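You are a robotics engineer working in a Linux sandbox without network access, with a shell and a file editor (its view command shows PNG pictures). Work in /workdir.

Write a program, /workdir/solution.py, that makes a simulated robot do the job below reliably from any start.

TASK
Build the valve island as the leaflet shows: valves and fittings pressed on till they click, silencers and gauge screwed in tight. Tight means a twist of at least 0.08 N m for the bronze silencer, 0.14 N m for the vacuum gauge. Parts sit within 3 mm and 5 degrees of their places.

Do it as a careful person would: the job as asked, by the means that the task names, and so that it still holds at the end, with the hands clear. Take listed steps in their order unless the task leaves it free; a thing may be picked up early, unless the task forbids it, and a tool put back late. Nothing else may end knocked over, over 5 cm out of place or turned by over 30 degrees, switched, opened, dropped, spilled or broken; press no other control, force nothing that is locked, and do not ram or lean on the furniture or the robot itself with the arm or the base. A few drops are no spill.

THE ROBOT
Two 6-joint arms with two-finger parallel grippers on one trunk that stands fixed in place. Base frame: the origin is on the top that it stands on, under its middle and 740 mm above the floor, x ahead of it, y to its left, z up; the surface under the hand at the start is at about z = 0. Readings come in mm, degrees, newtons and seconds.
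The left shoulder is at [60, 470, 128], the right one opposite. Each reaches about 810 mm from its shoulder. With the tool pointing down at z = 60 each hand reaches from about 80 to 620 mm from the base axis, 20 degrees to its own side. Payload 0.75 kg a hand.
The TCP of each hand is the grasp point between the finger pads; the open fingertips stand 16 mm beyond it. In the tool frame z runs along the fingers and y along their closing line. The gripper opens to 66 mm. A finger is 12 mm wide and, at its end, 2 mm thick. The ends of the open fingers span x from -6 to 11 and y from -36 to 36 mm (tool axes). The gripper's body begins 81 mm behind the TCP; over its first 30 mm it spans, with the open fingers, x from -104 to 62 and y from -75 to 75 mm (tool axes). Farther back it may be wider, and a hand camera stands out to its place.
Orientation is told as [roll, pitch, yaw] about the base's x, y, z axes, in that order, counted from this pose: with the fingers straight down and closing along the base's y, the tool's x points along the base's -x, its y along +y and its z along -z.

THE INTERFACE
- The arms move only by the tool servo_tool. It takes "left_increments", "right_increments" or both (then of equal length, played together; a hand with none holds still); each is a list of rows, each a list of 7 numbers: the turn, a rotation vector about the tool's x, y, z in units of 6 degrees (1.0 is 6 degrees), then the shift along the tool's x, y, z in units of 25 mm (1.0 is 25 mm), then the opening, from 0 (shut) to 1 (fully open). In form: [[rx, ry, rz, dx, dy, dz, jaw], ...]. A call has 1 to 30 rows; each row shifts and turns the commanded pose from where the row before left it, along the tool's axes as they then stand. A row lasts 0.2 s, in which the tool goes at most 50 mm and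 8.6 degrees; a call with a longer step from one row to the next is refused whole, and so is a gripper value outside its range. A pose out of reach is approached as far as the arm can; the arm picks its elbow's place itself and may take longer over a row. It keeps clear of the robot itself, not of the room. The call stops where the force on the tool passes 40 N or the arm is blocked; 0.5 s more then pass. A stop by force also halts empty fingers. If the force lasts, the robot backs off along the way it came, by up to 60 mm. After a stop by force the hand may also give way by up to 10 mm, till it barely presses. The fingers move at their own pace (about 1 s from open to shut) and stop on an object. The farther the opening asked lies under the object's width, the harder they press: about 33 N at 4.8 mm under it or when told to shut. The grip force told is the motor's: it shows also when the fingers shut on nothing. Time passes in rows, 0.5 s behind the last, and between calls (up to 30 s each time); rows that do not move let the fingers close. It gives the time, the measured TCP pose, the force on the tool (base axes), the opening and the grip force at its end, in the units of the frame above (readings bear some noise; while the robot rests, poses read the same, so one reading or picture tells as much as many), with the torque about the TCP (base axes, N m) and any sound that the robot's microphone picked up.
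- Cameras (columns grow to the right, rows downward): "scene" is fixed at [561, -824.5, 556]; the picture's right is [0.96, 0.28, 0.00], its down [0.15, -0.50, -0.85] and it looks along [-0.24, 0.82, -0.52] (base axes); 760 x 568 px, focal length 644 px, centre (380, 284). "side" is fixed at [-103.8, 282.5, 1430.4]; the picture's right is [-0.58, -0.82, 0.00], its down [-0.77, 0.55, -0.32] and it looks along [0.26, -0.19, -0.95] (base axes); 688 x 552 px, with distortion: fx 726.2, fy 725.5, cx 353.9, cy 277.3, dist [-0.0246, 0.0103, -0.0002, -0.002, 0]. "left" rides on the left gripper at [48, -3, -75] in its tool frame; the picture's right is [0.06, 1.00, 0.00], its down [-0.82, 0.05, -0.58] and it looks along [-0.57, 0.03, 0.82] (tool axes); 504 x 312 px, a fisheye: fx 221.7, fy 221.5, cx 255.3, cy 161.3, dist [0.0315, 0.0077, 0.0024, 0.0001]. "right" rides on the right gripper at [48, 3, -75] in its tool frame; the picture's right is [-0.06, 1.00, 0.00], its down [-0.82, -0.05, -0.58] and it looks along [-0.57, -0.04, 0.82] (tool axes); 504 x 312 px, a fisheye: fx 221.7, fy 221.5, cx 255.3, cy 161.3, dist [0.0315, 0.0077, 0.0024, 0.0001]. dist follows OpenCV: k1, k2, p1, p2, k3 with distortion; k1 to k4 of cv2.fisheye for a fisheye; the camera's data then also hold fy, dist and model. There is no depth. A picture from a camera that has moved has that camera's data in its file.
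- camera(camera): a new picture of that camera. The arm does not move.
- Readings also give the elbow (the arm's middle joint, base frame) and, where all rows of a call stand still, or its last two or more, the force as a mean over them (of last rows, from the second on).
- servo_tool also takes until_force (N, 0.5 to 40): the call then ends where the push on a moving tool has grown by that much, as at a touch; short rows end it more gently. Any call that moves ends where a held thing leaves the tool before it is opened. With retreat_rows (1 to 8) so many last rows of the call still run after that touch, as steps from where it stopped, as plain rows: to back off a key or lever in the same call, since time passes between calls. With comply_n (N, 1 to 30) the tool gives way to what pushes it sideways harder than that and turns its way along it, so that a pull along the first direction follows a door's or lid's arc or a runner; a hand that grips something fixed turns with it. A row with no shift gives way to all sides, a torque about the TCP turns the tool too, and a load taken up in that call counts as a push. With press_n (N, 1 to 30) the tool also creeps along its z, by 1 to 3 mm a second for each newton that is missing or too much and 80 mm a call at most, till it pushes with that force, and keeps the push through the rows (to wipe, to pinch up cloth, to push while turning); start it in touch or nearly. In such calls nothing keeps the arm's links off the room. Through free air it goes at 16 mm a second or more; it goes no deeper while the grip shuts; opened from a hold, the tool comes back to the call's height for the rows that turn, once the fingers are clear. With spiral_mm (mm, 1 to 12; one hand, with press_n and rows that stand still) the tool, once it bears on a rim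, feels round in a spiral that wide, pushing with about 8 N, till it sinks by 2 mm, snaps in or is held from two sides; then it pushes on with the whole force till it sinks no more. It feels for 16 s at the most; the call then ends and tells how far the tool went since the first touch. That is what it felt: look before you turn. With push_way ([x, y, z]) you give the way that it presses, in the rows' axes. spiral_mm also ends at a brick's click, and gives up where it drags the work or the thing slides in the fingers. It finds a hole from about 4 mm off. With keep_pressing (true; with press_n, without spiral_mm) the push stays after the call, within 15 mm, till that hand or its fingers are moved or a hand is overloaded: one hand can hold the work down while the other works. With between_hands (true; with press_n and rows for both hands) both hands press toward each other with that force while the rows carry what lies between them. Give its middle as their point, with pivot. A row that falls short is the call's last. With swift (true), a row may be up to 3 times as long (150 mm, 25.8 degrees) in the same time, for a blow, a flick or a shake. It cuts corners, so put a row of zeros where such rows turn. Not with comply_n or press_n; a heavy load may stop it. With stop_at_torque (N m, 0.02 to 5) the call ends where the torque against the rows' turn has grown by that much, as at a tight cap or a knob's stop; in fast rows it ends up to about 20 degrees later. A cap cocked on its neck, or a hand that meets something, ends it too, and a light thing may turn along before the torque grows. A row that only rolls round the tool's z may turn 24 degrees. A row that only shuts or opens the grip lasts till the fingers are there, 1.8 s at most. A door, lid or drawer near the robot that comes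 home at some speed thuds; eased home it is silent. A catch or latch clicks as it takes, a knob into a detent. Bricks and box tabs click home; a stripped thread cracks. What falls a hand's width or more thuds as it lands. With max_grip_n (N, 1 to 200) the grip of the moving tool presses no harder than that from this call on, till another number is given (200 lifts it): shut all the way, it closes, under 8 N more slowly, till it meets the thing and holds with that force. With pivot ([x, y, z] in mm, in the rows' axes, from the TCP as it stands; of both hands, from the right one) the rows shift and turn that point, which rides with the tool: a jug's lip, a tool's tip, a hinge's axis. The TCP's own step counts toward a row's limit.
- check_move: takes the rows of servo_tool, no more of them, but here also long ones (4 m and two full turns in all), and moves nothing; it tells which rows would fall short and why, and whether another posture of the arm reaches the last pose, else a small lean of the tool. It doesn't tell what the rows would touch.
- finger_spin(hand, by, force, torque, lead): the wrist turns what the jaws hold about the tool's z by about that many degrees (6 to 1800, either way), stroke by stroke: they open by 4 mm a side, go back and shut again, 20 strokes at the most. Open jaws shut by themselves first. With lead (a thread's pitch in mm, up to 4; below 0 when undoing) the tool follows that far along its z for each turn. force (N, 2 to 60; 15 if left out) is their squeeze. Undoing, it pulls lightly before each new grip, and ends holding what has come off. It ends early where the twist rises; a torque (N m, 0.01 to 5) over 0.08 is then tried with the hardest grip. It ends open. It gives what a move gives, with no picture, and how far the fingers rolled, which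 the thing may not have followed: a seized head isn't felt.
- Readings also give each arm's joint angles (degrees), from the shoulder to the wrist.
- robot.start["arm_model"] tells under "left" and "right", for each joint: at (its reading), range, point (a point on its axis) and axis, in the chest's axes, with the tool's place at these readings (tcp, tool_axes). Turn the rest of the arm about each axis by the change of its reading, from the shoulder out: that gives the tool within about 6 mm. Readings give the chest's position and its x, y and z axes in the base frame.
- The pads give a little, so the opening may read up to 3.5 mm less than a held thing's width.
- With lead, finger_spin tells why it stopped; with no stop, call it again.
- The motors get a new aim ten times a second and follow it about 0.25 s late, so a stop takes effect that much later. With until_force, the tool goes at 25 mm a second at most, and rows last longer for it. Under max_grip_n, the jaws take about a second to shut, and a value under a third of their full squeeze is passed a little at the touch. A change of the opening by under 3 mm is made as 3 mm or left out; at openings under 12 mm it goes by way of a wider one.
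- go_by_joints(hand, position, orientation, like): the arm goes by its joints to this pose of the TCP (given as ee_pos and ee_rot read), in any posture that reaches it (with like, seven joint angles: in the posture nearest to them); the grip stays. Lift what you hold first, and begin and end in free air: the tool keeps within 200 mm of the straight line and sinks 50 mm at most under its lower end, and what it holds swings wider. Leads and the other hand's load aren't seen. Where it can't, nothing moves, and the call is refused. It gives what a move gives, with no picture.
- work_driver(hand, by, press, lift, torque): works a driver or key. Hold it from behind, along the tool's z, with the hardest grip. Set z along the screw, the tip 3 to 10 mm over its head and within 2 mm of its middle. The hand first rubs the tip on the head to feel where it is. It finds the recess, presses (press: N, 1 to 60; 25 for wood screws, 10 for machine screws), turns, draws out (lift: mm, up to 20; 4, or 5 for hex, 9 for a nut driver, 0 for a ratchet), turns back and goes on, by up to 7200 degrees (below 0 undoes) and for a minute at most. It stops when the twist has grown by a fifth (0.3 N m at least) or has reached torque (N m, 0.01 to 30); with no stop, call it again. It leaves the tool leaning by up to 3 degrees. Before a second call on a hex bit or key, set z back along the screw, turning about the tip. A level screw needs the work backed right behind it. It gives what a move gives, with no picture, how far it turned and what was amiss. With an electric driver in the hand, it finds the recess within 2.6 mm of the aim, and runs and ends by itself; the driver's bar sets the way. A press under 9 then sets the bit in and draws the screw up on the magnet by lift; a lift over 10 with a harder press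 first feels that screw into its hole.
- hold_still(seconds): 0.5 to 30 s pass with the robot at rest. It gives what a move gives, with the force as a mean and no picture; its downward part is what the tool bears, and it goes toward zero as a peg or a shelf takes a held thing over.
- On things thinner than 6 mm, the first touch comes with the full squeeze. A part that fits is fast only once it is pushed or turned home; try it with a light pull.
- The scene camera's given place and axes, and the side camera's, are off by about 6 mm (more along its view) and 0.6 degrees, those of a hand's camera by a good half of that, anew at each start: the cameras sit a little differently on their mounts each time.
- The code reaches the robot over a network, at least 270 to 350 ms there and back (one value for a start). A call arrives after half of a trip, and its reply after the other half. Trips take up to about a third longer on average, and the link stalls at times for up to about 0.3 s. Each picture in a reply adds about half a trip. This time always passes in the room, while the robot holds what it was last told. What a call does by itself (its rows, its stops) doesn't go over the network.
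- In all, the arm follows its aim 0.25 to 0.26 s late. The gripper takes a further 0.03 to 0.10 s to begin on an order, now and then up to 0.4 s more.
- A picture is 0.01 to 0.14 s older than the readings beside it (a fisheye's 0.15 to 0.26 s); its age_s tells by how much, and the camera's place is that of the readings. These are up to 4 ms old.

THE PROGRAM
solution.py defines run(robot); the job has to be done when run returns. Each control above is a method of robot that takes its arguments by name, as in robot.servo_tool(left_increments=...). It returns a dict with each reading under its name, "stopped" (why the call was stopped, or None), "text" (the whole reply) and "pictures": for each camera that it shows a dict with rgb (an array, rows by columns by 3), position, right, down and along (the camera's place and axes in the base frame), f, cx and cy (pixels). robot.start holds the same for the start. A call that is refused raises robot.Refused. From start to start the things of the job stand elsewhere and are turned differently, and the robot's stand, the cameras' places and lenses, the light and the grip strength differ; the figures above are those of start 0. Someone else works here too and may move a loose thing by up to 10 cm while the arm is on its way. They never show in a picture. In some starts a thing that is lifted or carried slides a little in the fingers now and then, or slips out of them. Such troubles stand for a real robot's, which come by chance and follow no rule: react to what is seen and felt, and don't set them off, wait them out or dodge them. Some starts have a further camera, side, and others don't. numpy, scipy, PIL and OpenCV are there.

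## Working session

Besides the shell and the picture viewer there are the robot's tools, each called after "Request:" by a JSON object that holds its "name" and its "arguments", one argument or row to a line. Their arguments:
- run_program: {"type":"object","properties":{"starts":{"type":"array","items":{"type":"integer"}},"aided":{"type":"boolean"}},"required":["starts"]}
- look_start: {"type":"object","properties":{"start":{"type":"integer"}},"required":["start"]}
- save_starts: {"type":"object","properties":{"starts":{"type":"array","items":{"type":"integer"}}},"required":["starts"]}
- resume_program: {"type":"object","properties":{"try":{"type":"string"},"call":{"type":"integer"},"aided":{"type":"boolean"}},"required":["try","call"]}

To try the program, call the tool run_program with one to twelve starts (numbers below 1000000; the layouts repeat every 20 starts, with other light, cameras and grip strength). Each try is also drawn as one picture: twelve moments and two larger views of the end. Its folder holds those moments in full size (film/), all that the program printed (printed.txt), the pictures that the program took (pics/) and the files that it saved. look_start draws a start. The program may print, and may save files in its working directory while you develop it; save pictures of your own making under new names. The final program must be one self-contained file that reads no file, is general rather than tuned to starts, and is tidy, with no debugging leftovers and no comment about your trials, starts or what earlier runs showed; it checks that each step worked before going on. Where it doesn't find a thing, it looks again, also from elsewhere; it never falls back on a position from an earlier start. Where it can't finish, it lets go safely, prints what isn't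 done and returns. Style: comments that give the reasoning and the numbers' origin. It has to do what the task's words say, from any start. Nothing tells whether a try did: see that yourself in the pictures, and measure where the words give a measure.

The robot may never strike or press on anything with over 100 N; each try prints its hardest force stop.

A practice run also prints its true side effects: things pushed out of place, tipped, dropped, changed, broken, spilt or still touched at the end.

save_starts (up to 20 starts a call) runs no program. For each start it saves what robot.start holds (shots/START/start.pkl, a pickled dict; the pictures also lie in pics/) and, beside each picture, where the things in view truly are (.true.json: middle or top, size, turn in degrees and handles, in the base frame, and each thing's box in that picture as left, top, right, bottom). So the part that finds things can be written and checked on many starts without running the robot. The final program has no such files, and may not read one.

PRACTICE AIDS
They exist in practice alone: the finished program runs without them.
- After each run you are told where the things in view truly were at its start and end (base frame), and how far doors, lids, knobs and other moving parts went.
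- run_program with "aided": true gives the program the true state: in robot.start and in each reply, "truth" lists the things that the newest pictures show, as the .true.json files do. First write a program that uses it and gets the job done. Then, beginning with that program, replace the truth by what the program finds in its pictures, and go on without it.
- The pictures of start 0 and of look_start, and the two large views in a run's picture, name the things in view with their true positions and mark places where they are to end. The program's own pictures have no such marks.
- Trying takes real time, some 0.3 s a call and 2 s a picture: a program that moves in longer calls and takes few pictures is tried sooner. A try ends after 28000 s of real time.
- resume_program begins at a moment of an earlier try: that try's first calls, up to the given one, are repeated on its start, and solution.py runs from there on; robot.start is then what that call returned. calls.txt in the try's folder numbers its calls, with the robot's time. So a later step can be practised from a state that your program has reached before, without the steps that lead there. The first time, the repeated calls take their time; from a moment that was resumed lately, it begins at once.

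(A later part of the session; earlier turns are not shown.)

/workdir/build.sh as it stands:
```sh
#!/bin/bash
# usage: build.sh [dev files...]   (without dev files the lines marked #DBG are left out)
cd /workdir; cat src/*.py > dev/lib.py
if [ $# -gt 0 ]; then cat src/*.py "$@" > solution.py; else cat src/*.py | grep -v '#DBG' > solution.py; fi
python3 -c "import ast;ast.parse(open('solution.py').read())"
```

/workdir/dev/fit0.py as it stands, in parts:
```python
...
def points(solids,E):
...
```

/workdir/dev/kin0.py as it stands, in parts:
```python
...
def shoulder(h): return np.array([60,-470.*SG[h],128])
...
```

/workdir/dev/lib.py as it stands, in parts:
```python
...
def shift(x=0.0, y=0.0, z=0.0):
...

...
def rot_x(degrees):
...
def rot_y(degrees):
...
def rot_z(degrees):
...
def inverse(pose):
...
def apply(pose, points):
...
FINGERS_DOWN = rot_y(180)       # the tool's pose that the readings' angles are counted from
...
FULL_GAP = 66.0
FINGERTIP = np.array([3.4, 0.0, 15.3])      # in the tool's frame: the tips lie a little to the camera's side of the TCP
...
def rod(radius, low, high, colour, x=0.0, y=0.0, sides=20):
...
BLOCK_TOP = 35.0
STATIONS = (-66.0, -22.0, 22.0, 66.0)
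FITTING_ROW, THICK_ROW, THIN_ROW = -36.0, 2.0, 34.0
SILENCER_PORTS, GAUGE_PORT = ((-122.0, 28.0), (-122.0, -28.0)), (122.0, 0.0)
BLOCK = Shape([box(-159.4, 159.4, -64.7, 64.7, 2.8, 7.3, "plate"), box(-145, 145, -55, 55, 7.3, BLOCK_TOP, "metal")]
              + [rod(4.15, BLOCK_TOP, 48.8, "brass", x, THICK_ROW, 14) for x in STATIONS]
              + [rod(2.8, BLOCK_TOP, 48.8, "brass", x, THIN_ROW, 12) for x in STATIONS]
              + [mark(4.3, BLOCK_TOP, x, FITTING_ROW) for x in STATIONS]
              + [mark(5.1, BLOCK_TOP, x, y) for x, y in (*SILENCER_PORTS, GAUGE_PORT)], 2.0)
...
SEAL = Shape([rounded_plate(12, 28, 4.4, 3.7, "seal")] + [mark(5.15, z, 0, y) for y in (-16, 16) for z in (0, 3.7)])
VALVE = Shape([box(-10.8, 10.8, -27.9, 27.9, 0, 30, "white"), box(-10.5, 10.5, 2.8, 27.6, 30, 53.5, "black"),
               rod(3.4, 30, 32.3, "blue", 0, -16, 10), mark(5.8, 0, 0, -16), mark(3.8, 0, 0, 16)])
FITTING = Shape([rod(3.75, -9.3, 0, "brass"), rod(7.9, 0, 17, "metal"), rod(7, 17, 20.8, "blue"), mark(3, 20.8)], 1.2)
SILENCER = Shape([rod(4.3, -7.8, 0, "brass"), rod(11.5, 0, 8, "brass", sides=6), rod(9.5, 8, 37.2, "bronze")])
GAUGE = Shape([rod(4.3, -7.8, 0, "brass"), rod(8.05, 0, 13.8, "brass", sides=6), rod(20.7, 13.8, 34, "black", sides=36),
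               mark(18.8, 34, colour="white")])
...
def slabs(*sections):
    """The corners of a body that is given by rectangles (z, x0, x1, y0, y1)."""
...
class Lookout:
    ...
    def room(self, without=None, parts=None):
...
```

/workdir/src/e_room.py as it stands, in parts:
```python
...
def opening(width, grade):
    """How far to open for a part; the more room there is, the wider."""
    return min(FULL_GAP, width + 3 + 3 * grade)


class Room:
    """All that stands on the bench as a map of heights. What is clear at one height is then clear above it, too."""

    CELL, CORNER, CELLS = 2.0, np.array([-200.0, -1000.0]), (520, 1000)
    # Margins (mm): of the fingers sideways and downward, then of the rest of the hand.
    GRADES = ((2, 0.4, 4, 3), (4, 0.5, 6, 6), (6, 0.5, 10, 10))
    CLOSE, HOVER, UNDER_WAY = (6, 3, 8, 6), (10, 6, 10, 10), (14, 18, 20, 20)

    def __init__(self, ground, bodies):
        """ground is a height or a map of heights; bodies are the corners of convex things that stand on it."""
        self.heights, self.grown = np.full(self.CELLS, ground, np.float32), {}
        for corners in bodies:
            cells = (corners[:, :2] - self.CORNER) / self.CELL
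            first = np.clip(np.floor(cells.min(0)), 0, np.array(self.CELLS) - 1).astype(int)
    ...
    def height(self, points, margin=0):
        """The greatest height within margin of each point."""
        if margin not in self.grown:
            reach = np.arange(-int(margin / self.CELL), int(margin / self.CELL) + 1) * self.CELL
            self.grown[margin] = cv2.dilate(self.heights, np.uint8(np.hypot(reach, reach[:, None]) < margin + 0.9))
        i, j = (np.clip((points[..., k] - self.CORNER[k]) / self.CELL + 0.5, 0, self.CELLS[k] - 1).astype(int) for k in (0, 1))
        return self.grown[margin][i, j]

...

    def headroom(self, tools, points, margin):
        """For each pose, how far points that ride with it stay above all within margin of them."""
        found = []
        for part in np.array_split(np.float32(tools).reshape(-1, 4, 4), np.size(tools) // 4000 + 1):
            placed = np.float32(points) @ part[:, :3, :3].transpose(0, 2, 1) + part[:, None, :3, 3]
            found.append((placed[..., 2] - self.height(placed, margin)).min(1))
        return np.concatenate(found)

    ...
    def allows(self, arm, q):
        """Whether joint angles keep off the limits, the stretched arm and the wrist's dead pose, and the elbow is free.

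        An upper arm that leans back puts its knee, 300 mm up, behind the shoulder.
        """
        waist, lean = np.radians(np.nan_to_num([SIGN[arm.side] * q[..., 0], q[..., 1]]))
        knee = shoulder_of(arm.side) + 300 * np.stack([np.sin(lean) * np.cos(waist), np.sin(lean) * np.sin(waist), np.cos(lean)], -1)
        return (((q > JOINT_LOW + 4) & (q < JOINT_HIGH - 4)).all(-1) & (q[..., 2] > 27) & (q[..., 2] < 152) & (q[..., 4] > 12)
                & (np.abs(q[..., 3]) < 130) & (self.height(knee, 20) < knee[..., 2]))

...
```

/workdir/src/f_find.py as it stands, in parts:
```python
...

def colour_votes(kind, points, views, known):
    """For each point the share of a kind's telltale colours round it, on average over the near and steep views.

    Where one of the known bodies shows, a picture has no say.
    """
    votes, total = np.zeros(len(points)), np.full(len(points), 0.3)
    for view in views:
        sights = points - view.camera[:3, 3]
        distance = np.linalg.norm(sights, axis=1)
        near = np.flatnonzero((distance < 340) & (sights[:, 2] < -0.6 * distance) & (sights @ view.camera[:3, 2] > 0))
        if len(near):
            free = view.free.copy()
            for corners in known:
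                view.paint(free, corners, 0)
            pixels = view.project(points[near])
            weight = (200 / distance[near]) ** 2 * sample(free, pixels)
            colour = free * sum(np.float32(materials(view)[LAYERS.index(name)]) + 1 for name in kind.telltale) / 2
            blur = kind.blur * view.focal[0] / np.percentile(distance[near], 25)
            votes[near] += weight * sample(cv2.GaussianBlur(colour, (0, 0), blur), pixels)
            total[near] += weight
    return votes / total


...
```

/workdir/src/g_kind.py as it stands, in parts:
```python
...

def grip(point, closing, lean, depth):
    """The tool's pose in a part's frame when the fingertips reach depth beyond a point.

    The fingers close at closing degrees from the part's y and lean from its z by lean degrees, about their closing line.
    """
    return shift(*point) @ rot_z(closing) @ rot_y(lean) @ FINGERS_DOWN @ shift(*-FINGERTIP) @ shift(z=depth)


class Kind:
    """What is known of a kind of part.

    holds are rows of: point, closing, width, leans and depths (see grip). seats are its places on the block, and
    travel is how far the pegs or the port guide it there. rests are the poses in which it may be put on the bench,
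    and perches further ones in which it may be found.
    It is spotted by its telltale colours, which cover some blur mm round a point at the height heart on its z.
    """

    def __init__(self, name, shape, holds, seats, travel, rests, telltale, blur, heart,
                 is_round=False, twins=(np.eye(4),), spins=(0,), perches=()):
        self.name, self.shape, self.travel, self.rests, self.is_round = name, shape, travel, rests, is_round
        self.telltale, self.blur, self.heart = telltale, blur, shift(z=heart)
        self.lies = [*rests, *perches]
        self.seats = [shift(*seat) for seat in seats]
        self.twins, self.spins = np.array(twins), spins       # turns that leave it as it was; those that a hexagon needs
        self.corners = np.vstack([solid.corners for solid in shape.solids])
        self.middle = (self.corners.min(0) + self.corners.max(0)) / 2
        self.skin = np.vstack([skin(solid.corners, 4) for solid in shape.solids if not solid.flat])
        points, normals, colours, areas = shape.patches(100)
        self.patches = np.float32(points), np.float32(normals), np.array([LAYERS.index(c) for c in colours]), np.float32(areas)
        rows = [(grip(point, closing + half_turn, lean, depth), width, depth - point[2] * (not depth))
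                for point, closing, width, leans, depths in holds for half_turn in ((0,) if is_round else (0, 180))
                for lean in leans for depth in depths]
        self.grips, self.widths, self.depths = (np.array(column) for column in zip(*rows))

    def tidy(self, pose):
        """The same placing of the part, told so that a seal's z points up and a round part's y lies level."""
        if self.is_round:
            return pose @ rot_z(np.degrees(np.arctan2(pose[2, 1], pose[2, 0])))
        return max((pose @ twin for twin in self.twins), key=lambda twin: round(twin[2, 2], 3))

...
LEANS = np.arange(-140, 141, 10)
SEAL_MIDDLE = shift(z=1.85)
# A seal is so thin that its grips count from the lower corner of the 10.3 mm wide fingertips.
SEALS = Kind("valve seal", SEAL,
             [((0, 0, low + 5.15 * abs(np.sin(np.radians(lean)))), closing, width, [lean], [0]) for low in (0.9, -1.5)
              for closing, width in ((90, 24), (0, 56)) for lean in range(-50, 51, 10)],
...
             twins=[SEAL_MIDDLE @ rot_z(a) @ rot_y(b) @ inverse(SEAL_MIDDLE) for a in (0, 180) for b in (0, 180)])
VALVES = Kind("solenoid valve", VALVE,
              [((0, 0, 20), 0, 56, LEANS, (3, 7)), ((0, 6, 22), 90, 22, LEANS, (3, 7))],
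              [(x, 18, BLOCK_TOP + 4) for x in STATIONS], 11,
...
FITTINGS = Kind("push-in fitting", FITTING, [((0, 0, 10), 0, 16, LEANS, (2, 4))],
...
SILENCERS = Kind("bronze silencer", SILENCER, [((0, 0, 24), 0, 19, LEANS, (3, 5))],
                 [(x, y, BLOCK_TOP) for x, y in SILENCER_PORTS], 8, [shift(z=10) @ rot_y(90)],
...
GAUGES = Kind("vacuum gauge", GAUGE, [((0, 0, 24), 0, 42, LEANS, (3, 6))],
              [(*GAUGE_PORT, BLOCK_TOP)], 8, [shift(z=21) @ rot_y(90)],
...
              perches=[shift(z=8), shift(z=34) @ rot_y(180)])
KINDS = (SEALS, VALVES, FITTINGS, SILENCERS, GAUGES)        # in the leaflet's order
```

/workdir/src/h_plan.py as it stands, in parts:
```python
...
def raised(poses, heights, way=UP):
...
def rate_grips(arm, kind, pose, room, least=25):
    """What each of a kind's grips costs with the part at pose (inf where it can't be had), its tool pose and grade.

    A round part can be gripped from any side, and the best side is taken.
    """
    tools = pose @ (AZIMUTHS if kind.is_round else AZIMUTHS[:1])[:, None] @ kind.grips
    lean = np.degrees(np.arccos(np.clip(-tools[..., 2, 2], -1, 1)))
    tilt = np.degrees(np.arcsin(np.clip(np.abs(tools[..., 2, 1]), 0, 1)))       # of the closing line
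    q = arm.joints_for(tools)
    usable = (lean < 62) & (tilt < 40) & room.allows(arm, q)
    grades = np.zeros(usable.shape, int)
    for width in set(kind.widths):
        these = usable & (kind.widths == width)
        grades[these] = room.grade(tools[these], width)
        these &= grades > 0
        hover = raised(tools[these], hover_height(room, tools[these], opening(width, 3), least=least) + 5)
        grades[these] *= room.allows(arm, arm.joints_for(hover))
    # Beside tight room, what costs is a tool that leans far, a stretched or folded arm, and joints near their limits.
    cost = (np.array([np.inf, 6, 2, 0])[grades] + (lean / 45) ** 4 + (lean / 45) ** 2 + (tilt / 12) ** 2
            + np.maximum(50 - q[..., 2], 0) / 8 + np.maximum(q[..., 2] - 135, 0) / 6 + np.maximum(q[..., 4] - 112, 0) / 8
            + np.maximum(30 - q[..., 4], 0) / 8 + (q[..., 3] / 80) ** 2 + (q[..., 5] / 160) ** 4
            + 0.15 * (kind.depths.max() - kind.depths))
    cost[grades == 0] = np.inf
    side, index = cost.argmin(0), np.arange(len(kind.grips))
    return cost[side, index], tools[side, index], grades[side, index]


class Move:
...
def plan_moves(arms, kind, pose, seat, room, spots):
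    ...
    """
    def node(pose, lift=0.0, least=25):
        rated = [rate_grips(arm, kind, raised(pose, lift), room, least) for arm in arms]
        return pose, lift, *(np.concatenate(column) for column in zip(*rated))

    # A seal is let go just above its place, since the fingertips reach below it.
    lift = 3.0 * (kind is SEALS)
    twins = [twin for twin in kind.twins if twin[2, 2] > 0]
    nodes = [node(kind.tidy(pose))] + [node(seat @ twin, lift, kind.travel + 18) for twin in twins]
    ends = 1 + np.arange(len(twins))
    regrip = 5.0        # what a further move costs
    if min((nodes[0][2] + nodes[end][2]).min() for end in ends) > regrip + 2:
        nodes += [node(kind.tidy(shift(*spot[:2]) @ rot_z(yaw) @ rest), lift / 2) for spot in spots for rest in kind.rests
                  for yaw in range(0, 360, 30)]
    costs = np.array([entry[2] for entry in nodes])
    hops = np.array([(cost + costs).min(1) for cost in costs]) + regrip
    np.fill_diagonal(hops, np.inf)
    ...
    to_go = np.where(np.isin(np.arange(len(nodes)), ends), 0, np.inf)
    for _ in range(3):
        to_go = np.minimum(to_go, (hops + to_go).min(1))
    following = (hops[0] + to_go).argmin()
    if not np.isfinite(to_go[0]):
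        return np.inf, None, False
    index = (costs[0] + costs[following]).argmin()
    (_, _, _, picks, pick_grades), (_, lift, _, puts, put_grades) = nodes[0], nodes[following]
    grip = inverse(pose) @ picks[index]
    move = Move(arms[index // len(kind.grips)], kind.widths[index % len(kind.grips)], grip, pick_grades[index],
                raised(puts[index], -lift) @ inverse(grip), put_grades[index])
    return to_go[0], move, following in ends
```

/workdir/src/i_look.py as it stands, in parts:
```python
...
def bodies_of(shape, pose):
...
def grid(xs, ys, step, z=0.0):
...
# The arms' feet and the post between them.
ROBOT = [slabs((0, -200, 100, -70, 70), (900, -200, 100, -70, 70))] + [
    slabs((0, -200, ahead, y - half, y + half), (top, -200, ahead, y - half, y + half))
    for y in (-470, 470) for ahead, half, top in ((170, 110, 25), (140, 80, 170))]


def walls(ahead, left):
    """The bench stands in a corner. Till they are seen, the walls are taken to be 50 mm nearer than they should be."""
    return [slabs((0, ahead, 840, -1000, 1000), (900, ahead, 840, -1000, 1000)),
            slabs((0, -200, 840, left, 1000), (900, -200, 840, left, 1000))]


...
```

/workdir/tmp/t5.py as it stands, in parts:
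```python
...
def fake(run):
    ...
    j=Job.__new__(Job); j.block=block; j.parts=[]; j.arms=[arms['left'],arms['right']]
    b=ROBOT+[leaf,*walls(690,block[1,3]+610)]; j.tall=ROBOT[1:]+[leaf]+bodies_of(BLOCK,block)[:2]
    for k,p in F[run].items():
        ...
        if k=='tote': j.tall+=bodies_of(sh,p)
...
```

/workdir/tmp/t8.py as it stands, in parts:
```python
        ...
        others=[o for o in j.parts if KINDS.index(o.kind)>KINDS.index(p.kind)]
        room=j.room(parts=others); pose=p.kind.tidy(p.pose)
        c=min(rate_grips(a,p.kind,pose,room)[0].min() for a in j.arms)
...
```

View /workdir/tmp/a.png

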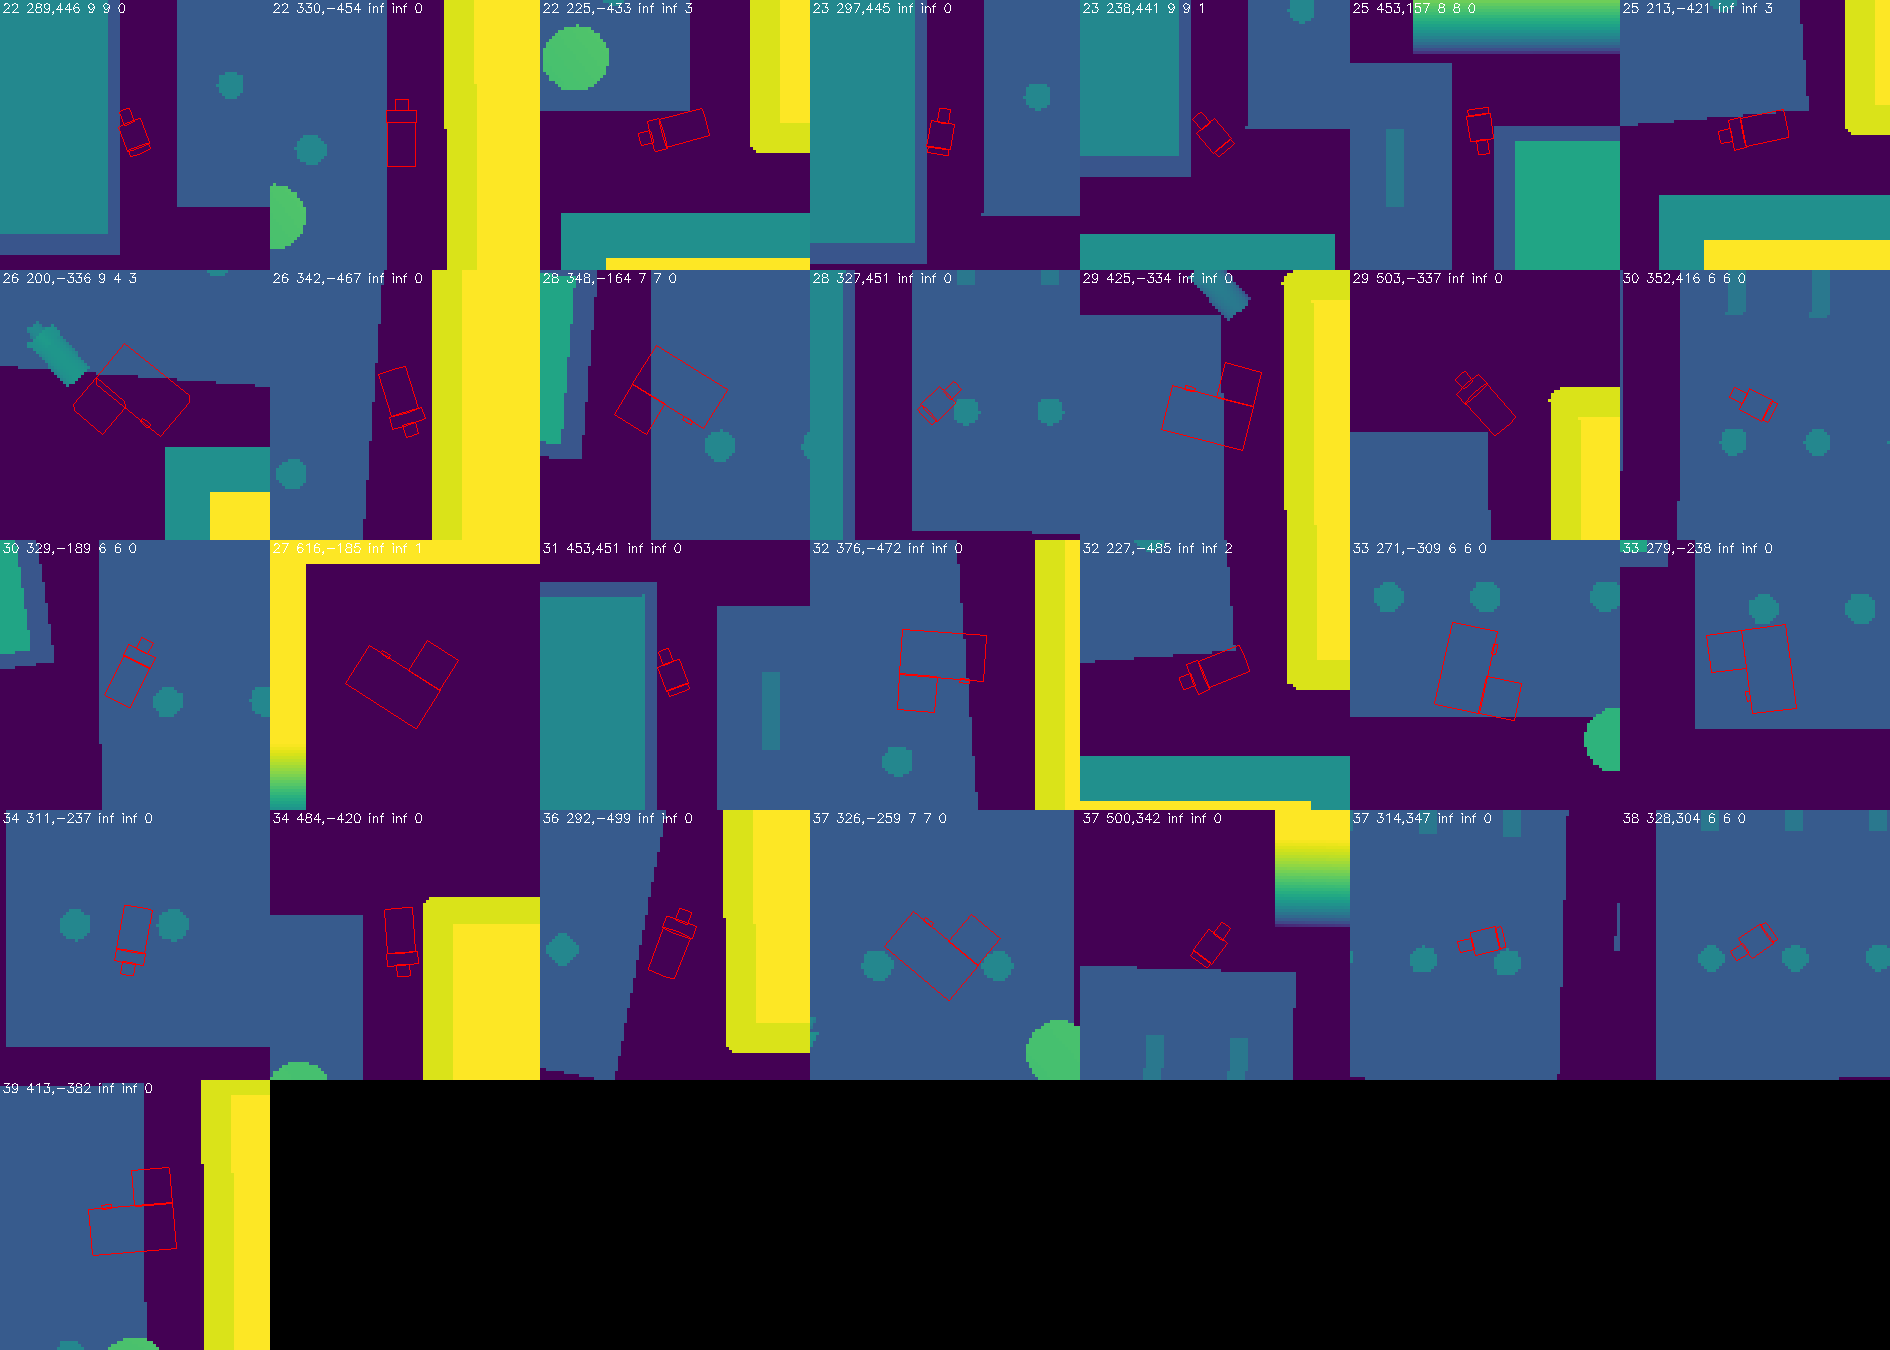

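```bash
cd /workdir; python3 - <<'E'
p='src/g_kind.py'; s=open(p).read()
old=s[s.index('def grip('):s.index('class Kind')]
new='''# Turns that lay the fingers' closing line along a part's x, y or z.
CLOSING = {"x": rot_z(90), "y": np.eye(4), "z": rot_x(90)}


def grip(point, closing, lean, depth):
    """The tool's pose in a part's frame when the fingertips reach depth beyond a point.

    The fingers close along one of the part's axes, and lean about that line by lean degrees from pointing down its z.
    """
    return shift(*point) @ CLOSING[closing] @ rot_y(lean) @ FINGERS_DOWN @ shift(*-FINGERTIP) @ shift(z=depth)


'''
s=s.replace(old,new)
old=s[s.index('        rows = [(grip(point'):s.index('    def tidy')]
new='''        rows = [(grip(point, closing, lean, depth) @ shift(*FINGERTIP) @ rot_z(half_turn) @ shift(*-FINGERTIP), width,
                 cost + 0.25 * (max(depths) - depth))
                for point, closing, width, leans, depths, cost in holds for lean in leans for depth in depths
                for half_turn in ((0,) if is_round and closing != "z" else (0, 180))]
        self.grips, self.widths, self.costs = (np.array(column) for column in zip(*rows))

'''
s=s.replace(old,new)
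s=s.replace("holds are rows of: point, closing, width, leans and depths (see grip).","holds are rows of: point, closing, width, leans, depths (see grip) and a cost.")
old=s[s.index('SEALS = Kind'):s.index('KINDS = (')]
new='''SEALS = Kind("valve seal", SEAL,
             [((0, 0, low + 5.15 * abs(np.sin(np.radians(lean)))), closing, width, [lean], [0], 0.2 * (low + 1.5))
              for low in (0.9, -1.5) for closing, width in (("x", 24), ("y", 56)) for lean in range(-50, 51, 10)],
             [(x, 18, BLOCK_TOP) for x in STATIONS], 15, [np.eye(4)], ["seal"], 12, 2,
             twins=[SEAL_MIDDLE @ rot_z(a) @ rot_y(b) @ inverse(SEAL_MIDDLE) for a in (0, 180) for b in (0, 180)])
# Grips along z serve only to get a part out of a tight place. None of a valve's comes near its blue button.
VALVES = Kind("solenoid valve", VALVE,
              [((0, 0, 20), "y", 56, LEANS, (3, 7), 0), ((0, 6, 22), "x", 22, LEANS, (3, 7), 0),
               ((0, 0, 9), "y", 56, LEANS[np.abs(LEANS) > 50], (3, 7), 2), ((0, 15.2, 40), "y", 25, LEANS, (3, 7), 2),
               ((0, 15.2, 26.7), "z", 53.5, LEANS[np.abs(LEANS) > 50], (3, 7), 1)],
              [(x, 18, BLOCK_TOP + 4) for x in STATIONS], 11,
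              [np.eye(4), shift(z=11) @ rot_y(90), shift(z=11) @ rot_y(-90)], ["white", "black"], 14, 21)
FITTINGS = Kind("push-in fitting", FITTING,
                [((0, 0, 10), "y", 16, LEANS, (2, 4), 0), ((0, 0, 5.7), "z", 30, [0], (1.5, 3.5), 1)],
                [(x, FITTING_ROW, BLOCK_TOP) for x in STATIONS], 10, [shift(z=8) @ rot_y(90)], ["blue"], 4, 19, True)
SILENCERS = Kind("bronze silencer", SILENCER,
                 [((0, 0, 24), "y", 19, LEANS, (3, 5), 0), ((0, 0, 31), "y", 19, LEANS, (3, 5), 1),
                  ((0, 0, 15), "y", 19, LEANS, (3, 5), 1), ((0, 0, 14.7), "z", 45, [0], (1.5, 4), 1)],
                 [(x, y, BLOCK_TOP) for x, y in SILENCER_PORTS], 8, [shift(z=10) @ rot_y(90)],
                 ["bronze", "brass"], 8, 18, True, spins=(0, 20, 40))
GAUGES = Kind("vacuum gauge", GAUGE, [((0, 0, 24), "y", 42, LEANS, (3, 6), 0), ((0, 0, 13.1), "z", 42, [0], (1.5, 4), 2)],
              [(*GAUGE_PORT, BLOCK_TOP)], 8, [shift(z=21) @ rot_y(90)],
              ["white", "black", "bronze", "tote"], 12, 26, True, spins=(0, 30),
              perches=[shift(z=8), shift(z=34) @ rot_y(180)])
'''
s=s.replace(old,new); open(p,'w').write(s)
p='src/h_plan.py'; s=open(p).read()
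s=s.replace("+ 0.15 * (kind.depths.max() - kind.depths))","+ kind.costs)")
open(p,'w').write(s)
p='src/i_look.py'; s=open(p).read()
old=s[s.index("ROBOT = ["):s.index("def walls")]
new='''ROBOT = [slabs((0, -200, 100, -70, 70), (900, -200, 100, -70, 70))] + [
    rod(radius, 0, top, "black", 60, y, 12).corners for y in (-470, 470) for radius, top in ((112, 25), (82, 170))]


'''
s=s.replace(old,new)
s+='''
    def find_walls(self, views):
        """How far ahead and to the left the bench's wood is seen to reach, less a margin."""
        x, y = self.block[:2, 3]
        extents = []
        for axis, least, places in ((0, 690, grid((690, 900), (y - 500, y + 500), 10)), (1, y + 610, grid((530, 690), (y + 610, y + 900), 10))):
            wood = places[colour_votes(["wood"], 3, places, views, self.tall) > 0.5, axis]
            extents.append(max(least, np.sort(wood)[-5] - 10) if len(wood) >= 5 else least)
        print("  walls", extents)  #DBG
        return walls(*extents)
'''
s=s.replace("colour_votes(kind, points, views, known)","colour_votes(kind.telltale, kind.blur, points, views, known)")
open(p,'w').write(s)
p='src/f_find.py'; s=open(p).read()
s=s.replace("def colour_votes(kind, points, views, known):\n    \"\"\"For each point the share of a kind's telltale colours round it,","def colour_votes(names, radius, points, views, known):\n    \"\"\"For each point the share of some colours within radius of it,").replace("in kind.telltale) / 2","in names) / 2").replace("blur = kind.blur * view","blur = radius * view")
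open(p,'w').write(s)
p='tmp/t5.py'; s=open(p).read()
s=s.replace("b=ROBOT+[leaf,*walls(690,block[1,3]+610)]; j.tall=ROBOT[1:]+[leaf]+bodies_of(BLOCK,block)[:2]","j.tall=ROBOT[1:]+[leaf]+bodies_of(BLOCK,block)[:2]; b=ROBOT+[leaf,*j.find_walls(V)]")
open(p,'w').write(s)
E
./build.sh dev/dbg.py; rm tmp/state_*; python3 tmp/t8.py 6 | awk '/walls/{printf "%s ", $0; next}{print}' | sed 's/np.float64//g' | cut -c1-200
```

```text
  walls [(730.0), (680.632200104863)]   walls [(720.0), (576.8128091433025)]   walls [(730.0), (754.0378696156267)]   walls [(730.0), (659.1863086219175)] 014_start22 push-in fitting [289.49 446.58  1
014_start22 bronze silencer [ 225.73 -433.56    9.8 ] inf bare inf empty 1.7
  walls [(730.0), (650.8693198373147)] 014_start23 push-in fitting [238.38 441.37   6.83] 9.2 bare 9.2 empty 1.4
  walls [(720.0), (656.9382306600158)]   walls [(720.0), (648.1811526079318)] 014_start25 bronze silencer [ 213.86 -421.69   10.07] inf bare inf empty 1.9
  walls [(730.0), (650.7576025085364)] 014_start26 bronze silencer [ 342.36 -467.3     8.79] 8.9 bare 8.9 empty 0.0
  walls [(720.0), (699.6754736276484)]   walls [(720.0), (750.4323970669047)]   walls [(720.0), (660.5806605129991)]   walls [(730.0), (747.0404669776211)]   walls [(720.0), (649.4048881202419)] 015_s
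  walls [(730.0), (582.747236580144)] 015_start32 bronze silencer [ 227.6  -485.7     8.58] inf bare inf empty 1.9
  walls [(720.0), (618.9849589896982)]   walls [(720.0), (701.86241387647)]   walls [(730.0), (563.0991259196699)]   walls [(720.0), (743.2883316491442)] 015_start37 push-in fitting [500.02 342.58   6
015_start37 push-in fitting [314.97 347.51  15.53] 8.2 bare 8.2 empty 0.0
  walls [(720.0), (595.5064966196379)] 015_start38 push-in fitting [328.01 304.58  16.09] 6.6 bare 6.6 empty 0.0
  walls [(720.0), (656.268159903649)] 
```

```bash
cd /workdir; python3 - <<'E'
p='src/i_look.py'; s=open(p).read()
s=s.replace("np.sort(wood)[-5] - 10)","np.sort(wood)[-5] - 20)")
s=s.replace('''    """The bench stands in a corner. Till they are seen, the walls are taken to be 50 mm nearer than they should be."""
''','''    """The bench stands in a corner. No wall can be nearer than the left arm's foot."""
    left = max(left, 580)
''')
open(p,'w').write(s)
p='src/e_room.py'; s=open(p).read()
s=s.replace("self.height(knee, 20)","self.height(knee, 56)").replace("puts its knee, 300 mm up, behind the shoulder.","puts its knee, 300 mm up and 80 mm thick, behind the shoulder.")
open(p,'w').write(s)
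E
./build.sh dev/dbg.py; rm tmp/state_*; python3 tmp/t8.py 6 | grep -v walls
```

```text
014_start22 push-in fitting [289.49 446.58  10.41] 7.8 bare 7.8 empty 0.1
014_start22 bronze silencer [ 225.73 -433.56    9.8 ] inf bare inf empty 1.7
014_start23 push-in fitting [238.38 441.37   6.83] 9.2 bare 9.2 empty 1.4
014_start25 bronze silencer [ 213.86 -421.69   10.07] inf bare inf empty 1.9
014_start26 bronze silencer [ 342.36 -467.3     8.79] 8.9 bare 8.9 empty 0.0
015_start31 push-in fitting [453.4  451.43   5.36] inf bare inf empty 0.0
015_start32 bronze silencer [ 227.6  -485.7     8.58] inf bare inf empty 1.9
015_start37 push-in fitting [500.02 342.58   6.67] inf bare inf empty 0.0
015_start37 push-in fitting [314.97 347.51  15.53] 8.2 bare 8.2 empty 0.0
015_start38 push-in fitting [328.01 304.58  16.09] 6.6 bare 6.6 empty 0.0
```

View /workdir/tmp/a.png

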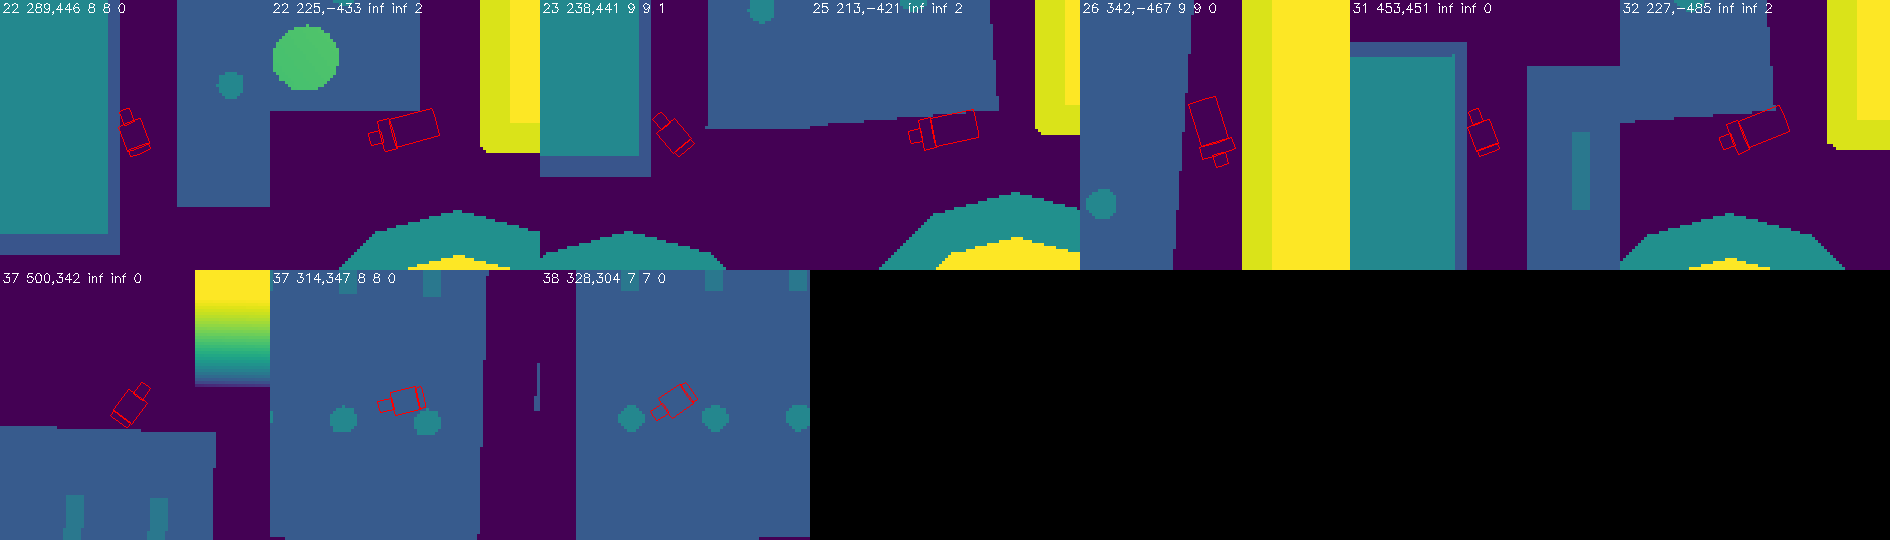

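```bash
cd /workdir; python3 - <<'E'
p='src/e_room.py'; s=open(p).read()
s=s.replace('''    def headroom(self''','''    def sunk(self, points):
        """How deep a resting body's points seem to lie in what bears it: the calibration errs by up to 3 mm in height."""
        return float(np.clip((self.height(points, -4) - points[:, 2]).max(), -1.5, 3))

    def headroom(self''')
s=s.replace('''        """The greatest height within margin of each point."""
        if margin not in self.grown:
            reach = np.arange(-int(margin / self.CELL), int(margin / self.CELL) + 1) * self.CELL
            self.grown[margin] = cv2.dilate(self.heights, np.uint8(np.hypot(reach, reach[:, None]) < margin + 0.9))
''','''        """The greatest height within margin of each point, or with a negative margin the least."""
        if margin not in self.grown:
            reach = np.arange(-int(abs(margin) / self.CELL), int(abs(margin) / self.CELL) + 1) * self.CELL
            disc = np.uint8(np.hypot(reach, reach[:, None]) < abs(margin) + 0.9)
            self.grown[margin] = (cv2.erode if margin < 0 else cv2.dilate)(self.heights, disc)
''')
s=s.replace("GRADES = ((2, 0.4, 4, 3), (4, 0.5, 6, 6), (6, 0.5, 10, 10))","GRADES = ((0, -0.7, 3, 2), (2, 0.4, 4, 3), (4, 0.5, 6, 6), (6, 0.5, 10, 10))")
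s=s.replace("return min(FULL_GAP, width + 3 + 3 * grade)","return min(FULL_GAP, width + max(5, 3 * grade))")
s=s.replace("    # Margins (mm): of the fingers sideways and downward, then of the rest of the hand.","    # Margins (mm): of the fingers sideways and downward, then of the rest of the hand. The least lets a fingertip graze.")
open(p,'w').write(s)
p='src/h_plan.py'; s=open(p).read()
s=s.replace("np.array([np.inf, 6, 2, 0])[grades]","np.array([np.inf, 11, 6, 2, 0])[grades]").replace("opening(width, 3)","opening(width, 4)")
s=s.replace("nodes = [node(kind.tidy(pose))]","sunk = room.sunk(apply(pose, kind.skin))\n    nodes = [node(kind.tidy(pose), sunk)]")
s=s.replace("grip = inverse(pose) @ picks[index]","grip = inverse(raised(pose, sunk)) @ picks[index]")
open(p,'w').write(s)
p='src/g_kind.py'; s=open(p).read()
s=s.replace('''[((0, 0, 24), "y", 19, LEANS, (3, 5), 0), ((0, 0, 31)''','''[((0, 0, 24), "y", 19, LEANS, (1.5, 3, 5), 0), ((0, 0, 31)''').replace('''((0, 0, 15), "y", 19, LEANS, (3, 5), 1)''','''((0, 0, 15), "y", 19, LEANS, (1.5, 3, 5), 1)''')
s=s.replace("cost + 0.25 * (max(depths) - depth))","cost + 0.25 * (max(depths) - depth) + 2 * (0 < depth < 2))")
open(p,'w').write(s)
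p='tmp/t8.py'; s=open(p).read()
s=s.replace("pose=p.kind.tidy(p.pose)","pose=raised(p.kind.tidy(p.pose),room.sunk(apply(p.pose,p.kind.skin)))")
open(p,'w').write(s)
E
./build.sh dev/dbg.py; python3 tmp/t8.py 6 | grep -v walls
export OMP_NUM_THREADS=1 OPENBLAS_NUM_THREADS=1; (timeout 500 python3 tmp/t7.py 0 > tmp/o0.txt 2>&1 & timeout 500 python3 tmp/t7.py 1 > tmp/o1.txt 2>&1; wait); cat tmp/o0.txt tmp/o1.txt
```

```text
014_start22 push-in fitting [289.49 446.58  10.41] 10.5 bare 10.5 empty 0.1
014_start22 bronze silencer [ 225.73 -433.56    9.8 ] 15.9 bare 15.9 empty 1.7
014_start23 push-in fitting [297.43 445.43   7.52] 7.1 bare 7.1 empty 0.1
014_start23 push-in fitting [238.38 441.37   6.83] 8.8 bare 8.8 empty 1.3
014_start25 push-in fitting [453.28 157.84   8.93] 6.5 bare 6.5 empty 0.0
014_start25 bronze silencer [ 213.86 -421.69   10.07] 17.3 bare 17.3 empty 1.9
015_start31 push-in fitting [453.4  451.43   5.36] 8.3 bare 8.3 empty 0.0
015_start32 bronze silencer [ 227.6  -485.7     8.58] inf bare inf empty 1.9
015_start37 push-in fitting [314.97 347.51  15.53] 7.1 bare 7.1 empty 0.0
015_start38 push-in fitting [328.01 304.58  16.09] 6.6 bare 6.6 empty 0.0
013_start0 sea: 1l 0l 0l 0l | val: 9r 7r 9r 11rr | fit: 5l 5l 7l 11lr | sil: 5l 5r | gau: 10rr 56
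014_start21 sea: 1l 0l 0l 0l | val: 6r 10r 5r 12rr | fit: 6l 10l 11ll 12l | sil: 11rl 11r | gau: 0r 66
014_start23 sea: 2l 1l 0l 0l | val: 7r 8r 6r 13rr | fit: 5l 7l 22ll 23lr | sil: 8r 13r | gau: 0r 60
014_start25 sea: 2l 1l 0l 0l | val: 9r 13rr 11rr 14rr | fit: 6l 16ll 20ll 21ll | sil: 7r 33rr | gau: 0r 47
014_start28 sea: 1l 0l 0l 0l | val: 4r 11r 11rr 11r | fit: 5l 5l 7l 13lr | sil: 10rl 8r | gau: 1r 46
014_start30 sea: 1l 0l 0l 0l | val: 8r 12rr 11r 14rr | fit: 6l 6l 12l 13ll | sil: 11l 8r | gau: 0r 51
015_start31 sea: 1l 1l 0l 0l | val: 7r 7r 9r 11rr | fit: 5l 7l 8l 19ll | sil: 8r 7r | gau: 0r 41
015_start33 sea: 3l 2l 1l 0l | val: 7r 9r 9r 13rr | fit: 5l 6l 10ll 12ll | sil: 6r 7r | gau: 1r 44
015_start36 sea: 4l 2l 1l 0l | val: 6r 6r 6r 6r | fit: 4l 7r 10ll 10ll | sil: 11rl 13rl | gau: 0r 47
015_start38 sea: 4l 2l 1l 0l | val: 6r 8r 6r 8r | fit: 5l 6l 10ll 17ll | sil: 5r 5r | gau: 0r 35
013_start15 sea: 7lr 3l 2l 1l | val: 4r 8r 6r 11rr | fit: 4l 5l 5l 7l | sil: 11rr 11r | gau: 0r 59
014_start22 sea: 1l 1l 0l 0l | val: 5r 8r 8r 13r | fit: 5l 5l 8l 24ll | sil: 16rl 30rr | gau: 0r 64
014_start24 sea: 2l 1l 1l 0l | val: 10r 5r 11rr 11rr | fit: 5l 5l 10l 10lr | sil: 11r 10r | gau: 0r 60
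014_start26 sea: 3l 1l 1l 0l | val: 6r 6r 10r 14rr | fit: 7l 12ll 13lr 14ll | sil: 13rl 17rl | gau: 0r 56
014_start29 sea: 0l 0l 0l 0l | val: 5rl 6r 6r 15rr | fit: 7l 14lr 15ll 18lr | sil: 14rl 16rl | gau: 0r 53
015_start27 sea: 0l 0l 0l 0l | val: 6l 4r 6r 14rr | fit: 3l 6l 6l 17ll | sil: 10rl 8r | gau: 0r 37
015_start32 sea: 4l 2l 2l 0l | val: 8r 8r 7r 13rr | fit: 4l 5l 7l 11ll | sil: 6r X | gau: 0r 39
015_start34 sea: 1l 0l 0l 0l | val: 4r 6r 6r 7r | fit: 5l 9l 5l 12l | sil: 14rl 16rl | gau: 0r 42
015_start37 sea: 0l 0l 0l 0l | val: 7r 14rr 13rr 14r | fit: 9l 11lr 14lr 21ll | sil: 9l 6r | gau: 0r 46
```

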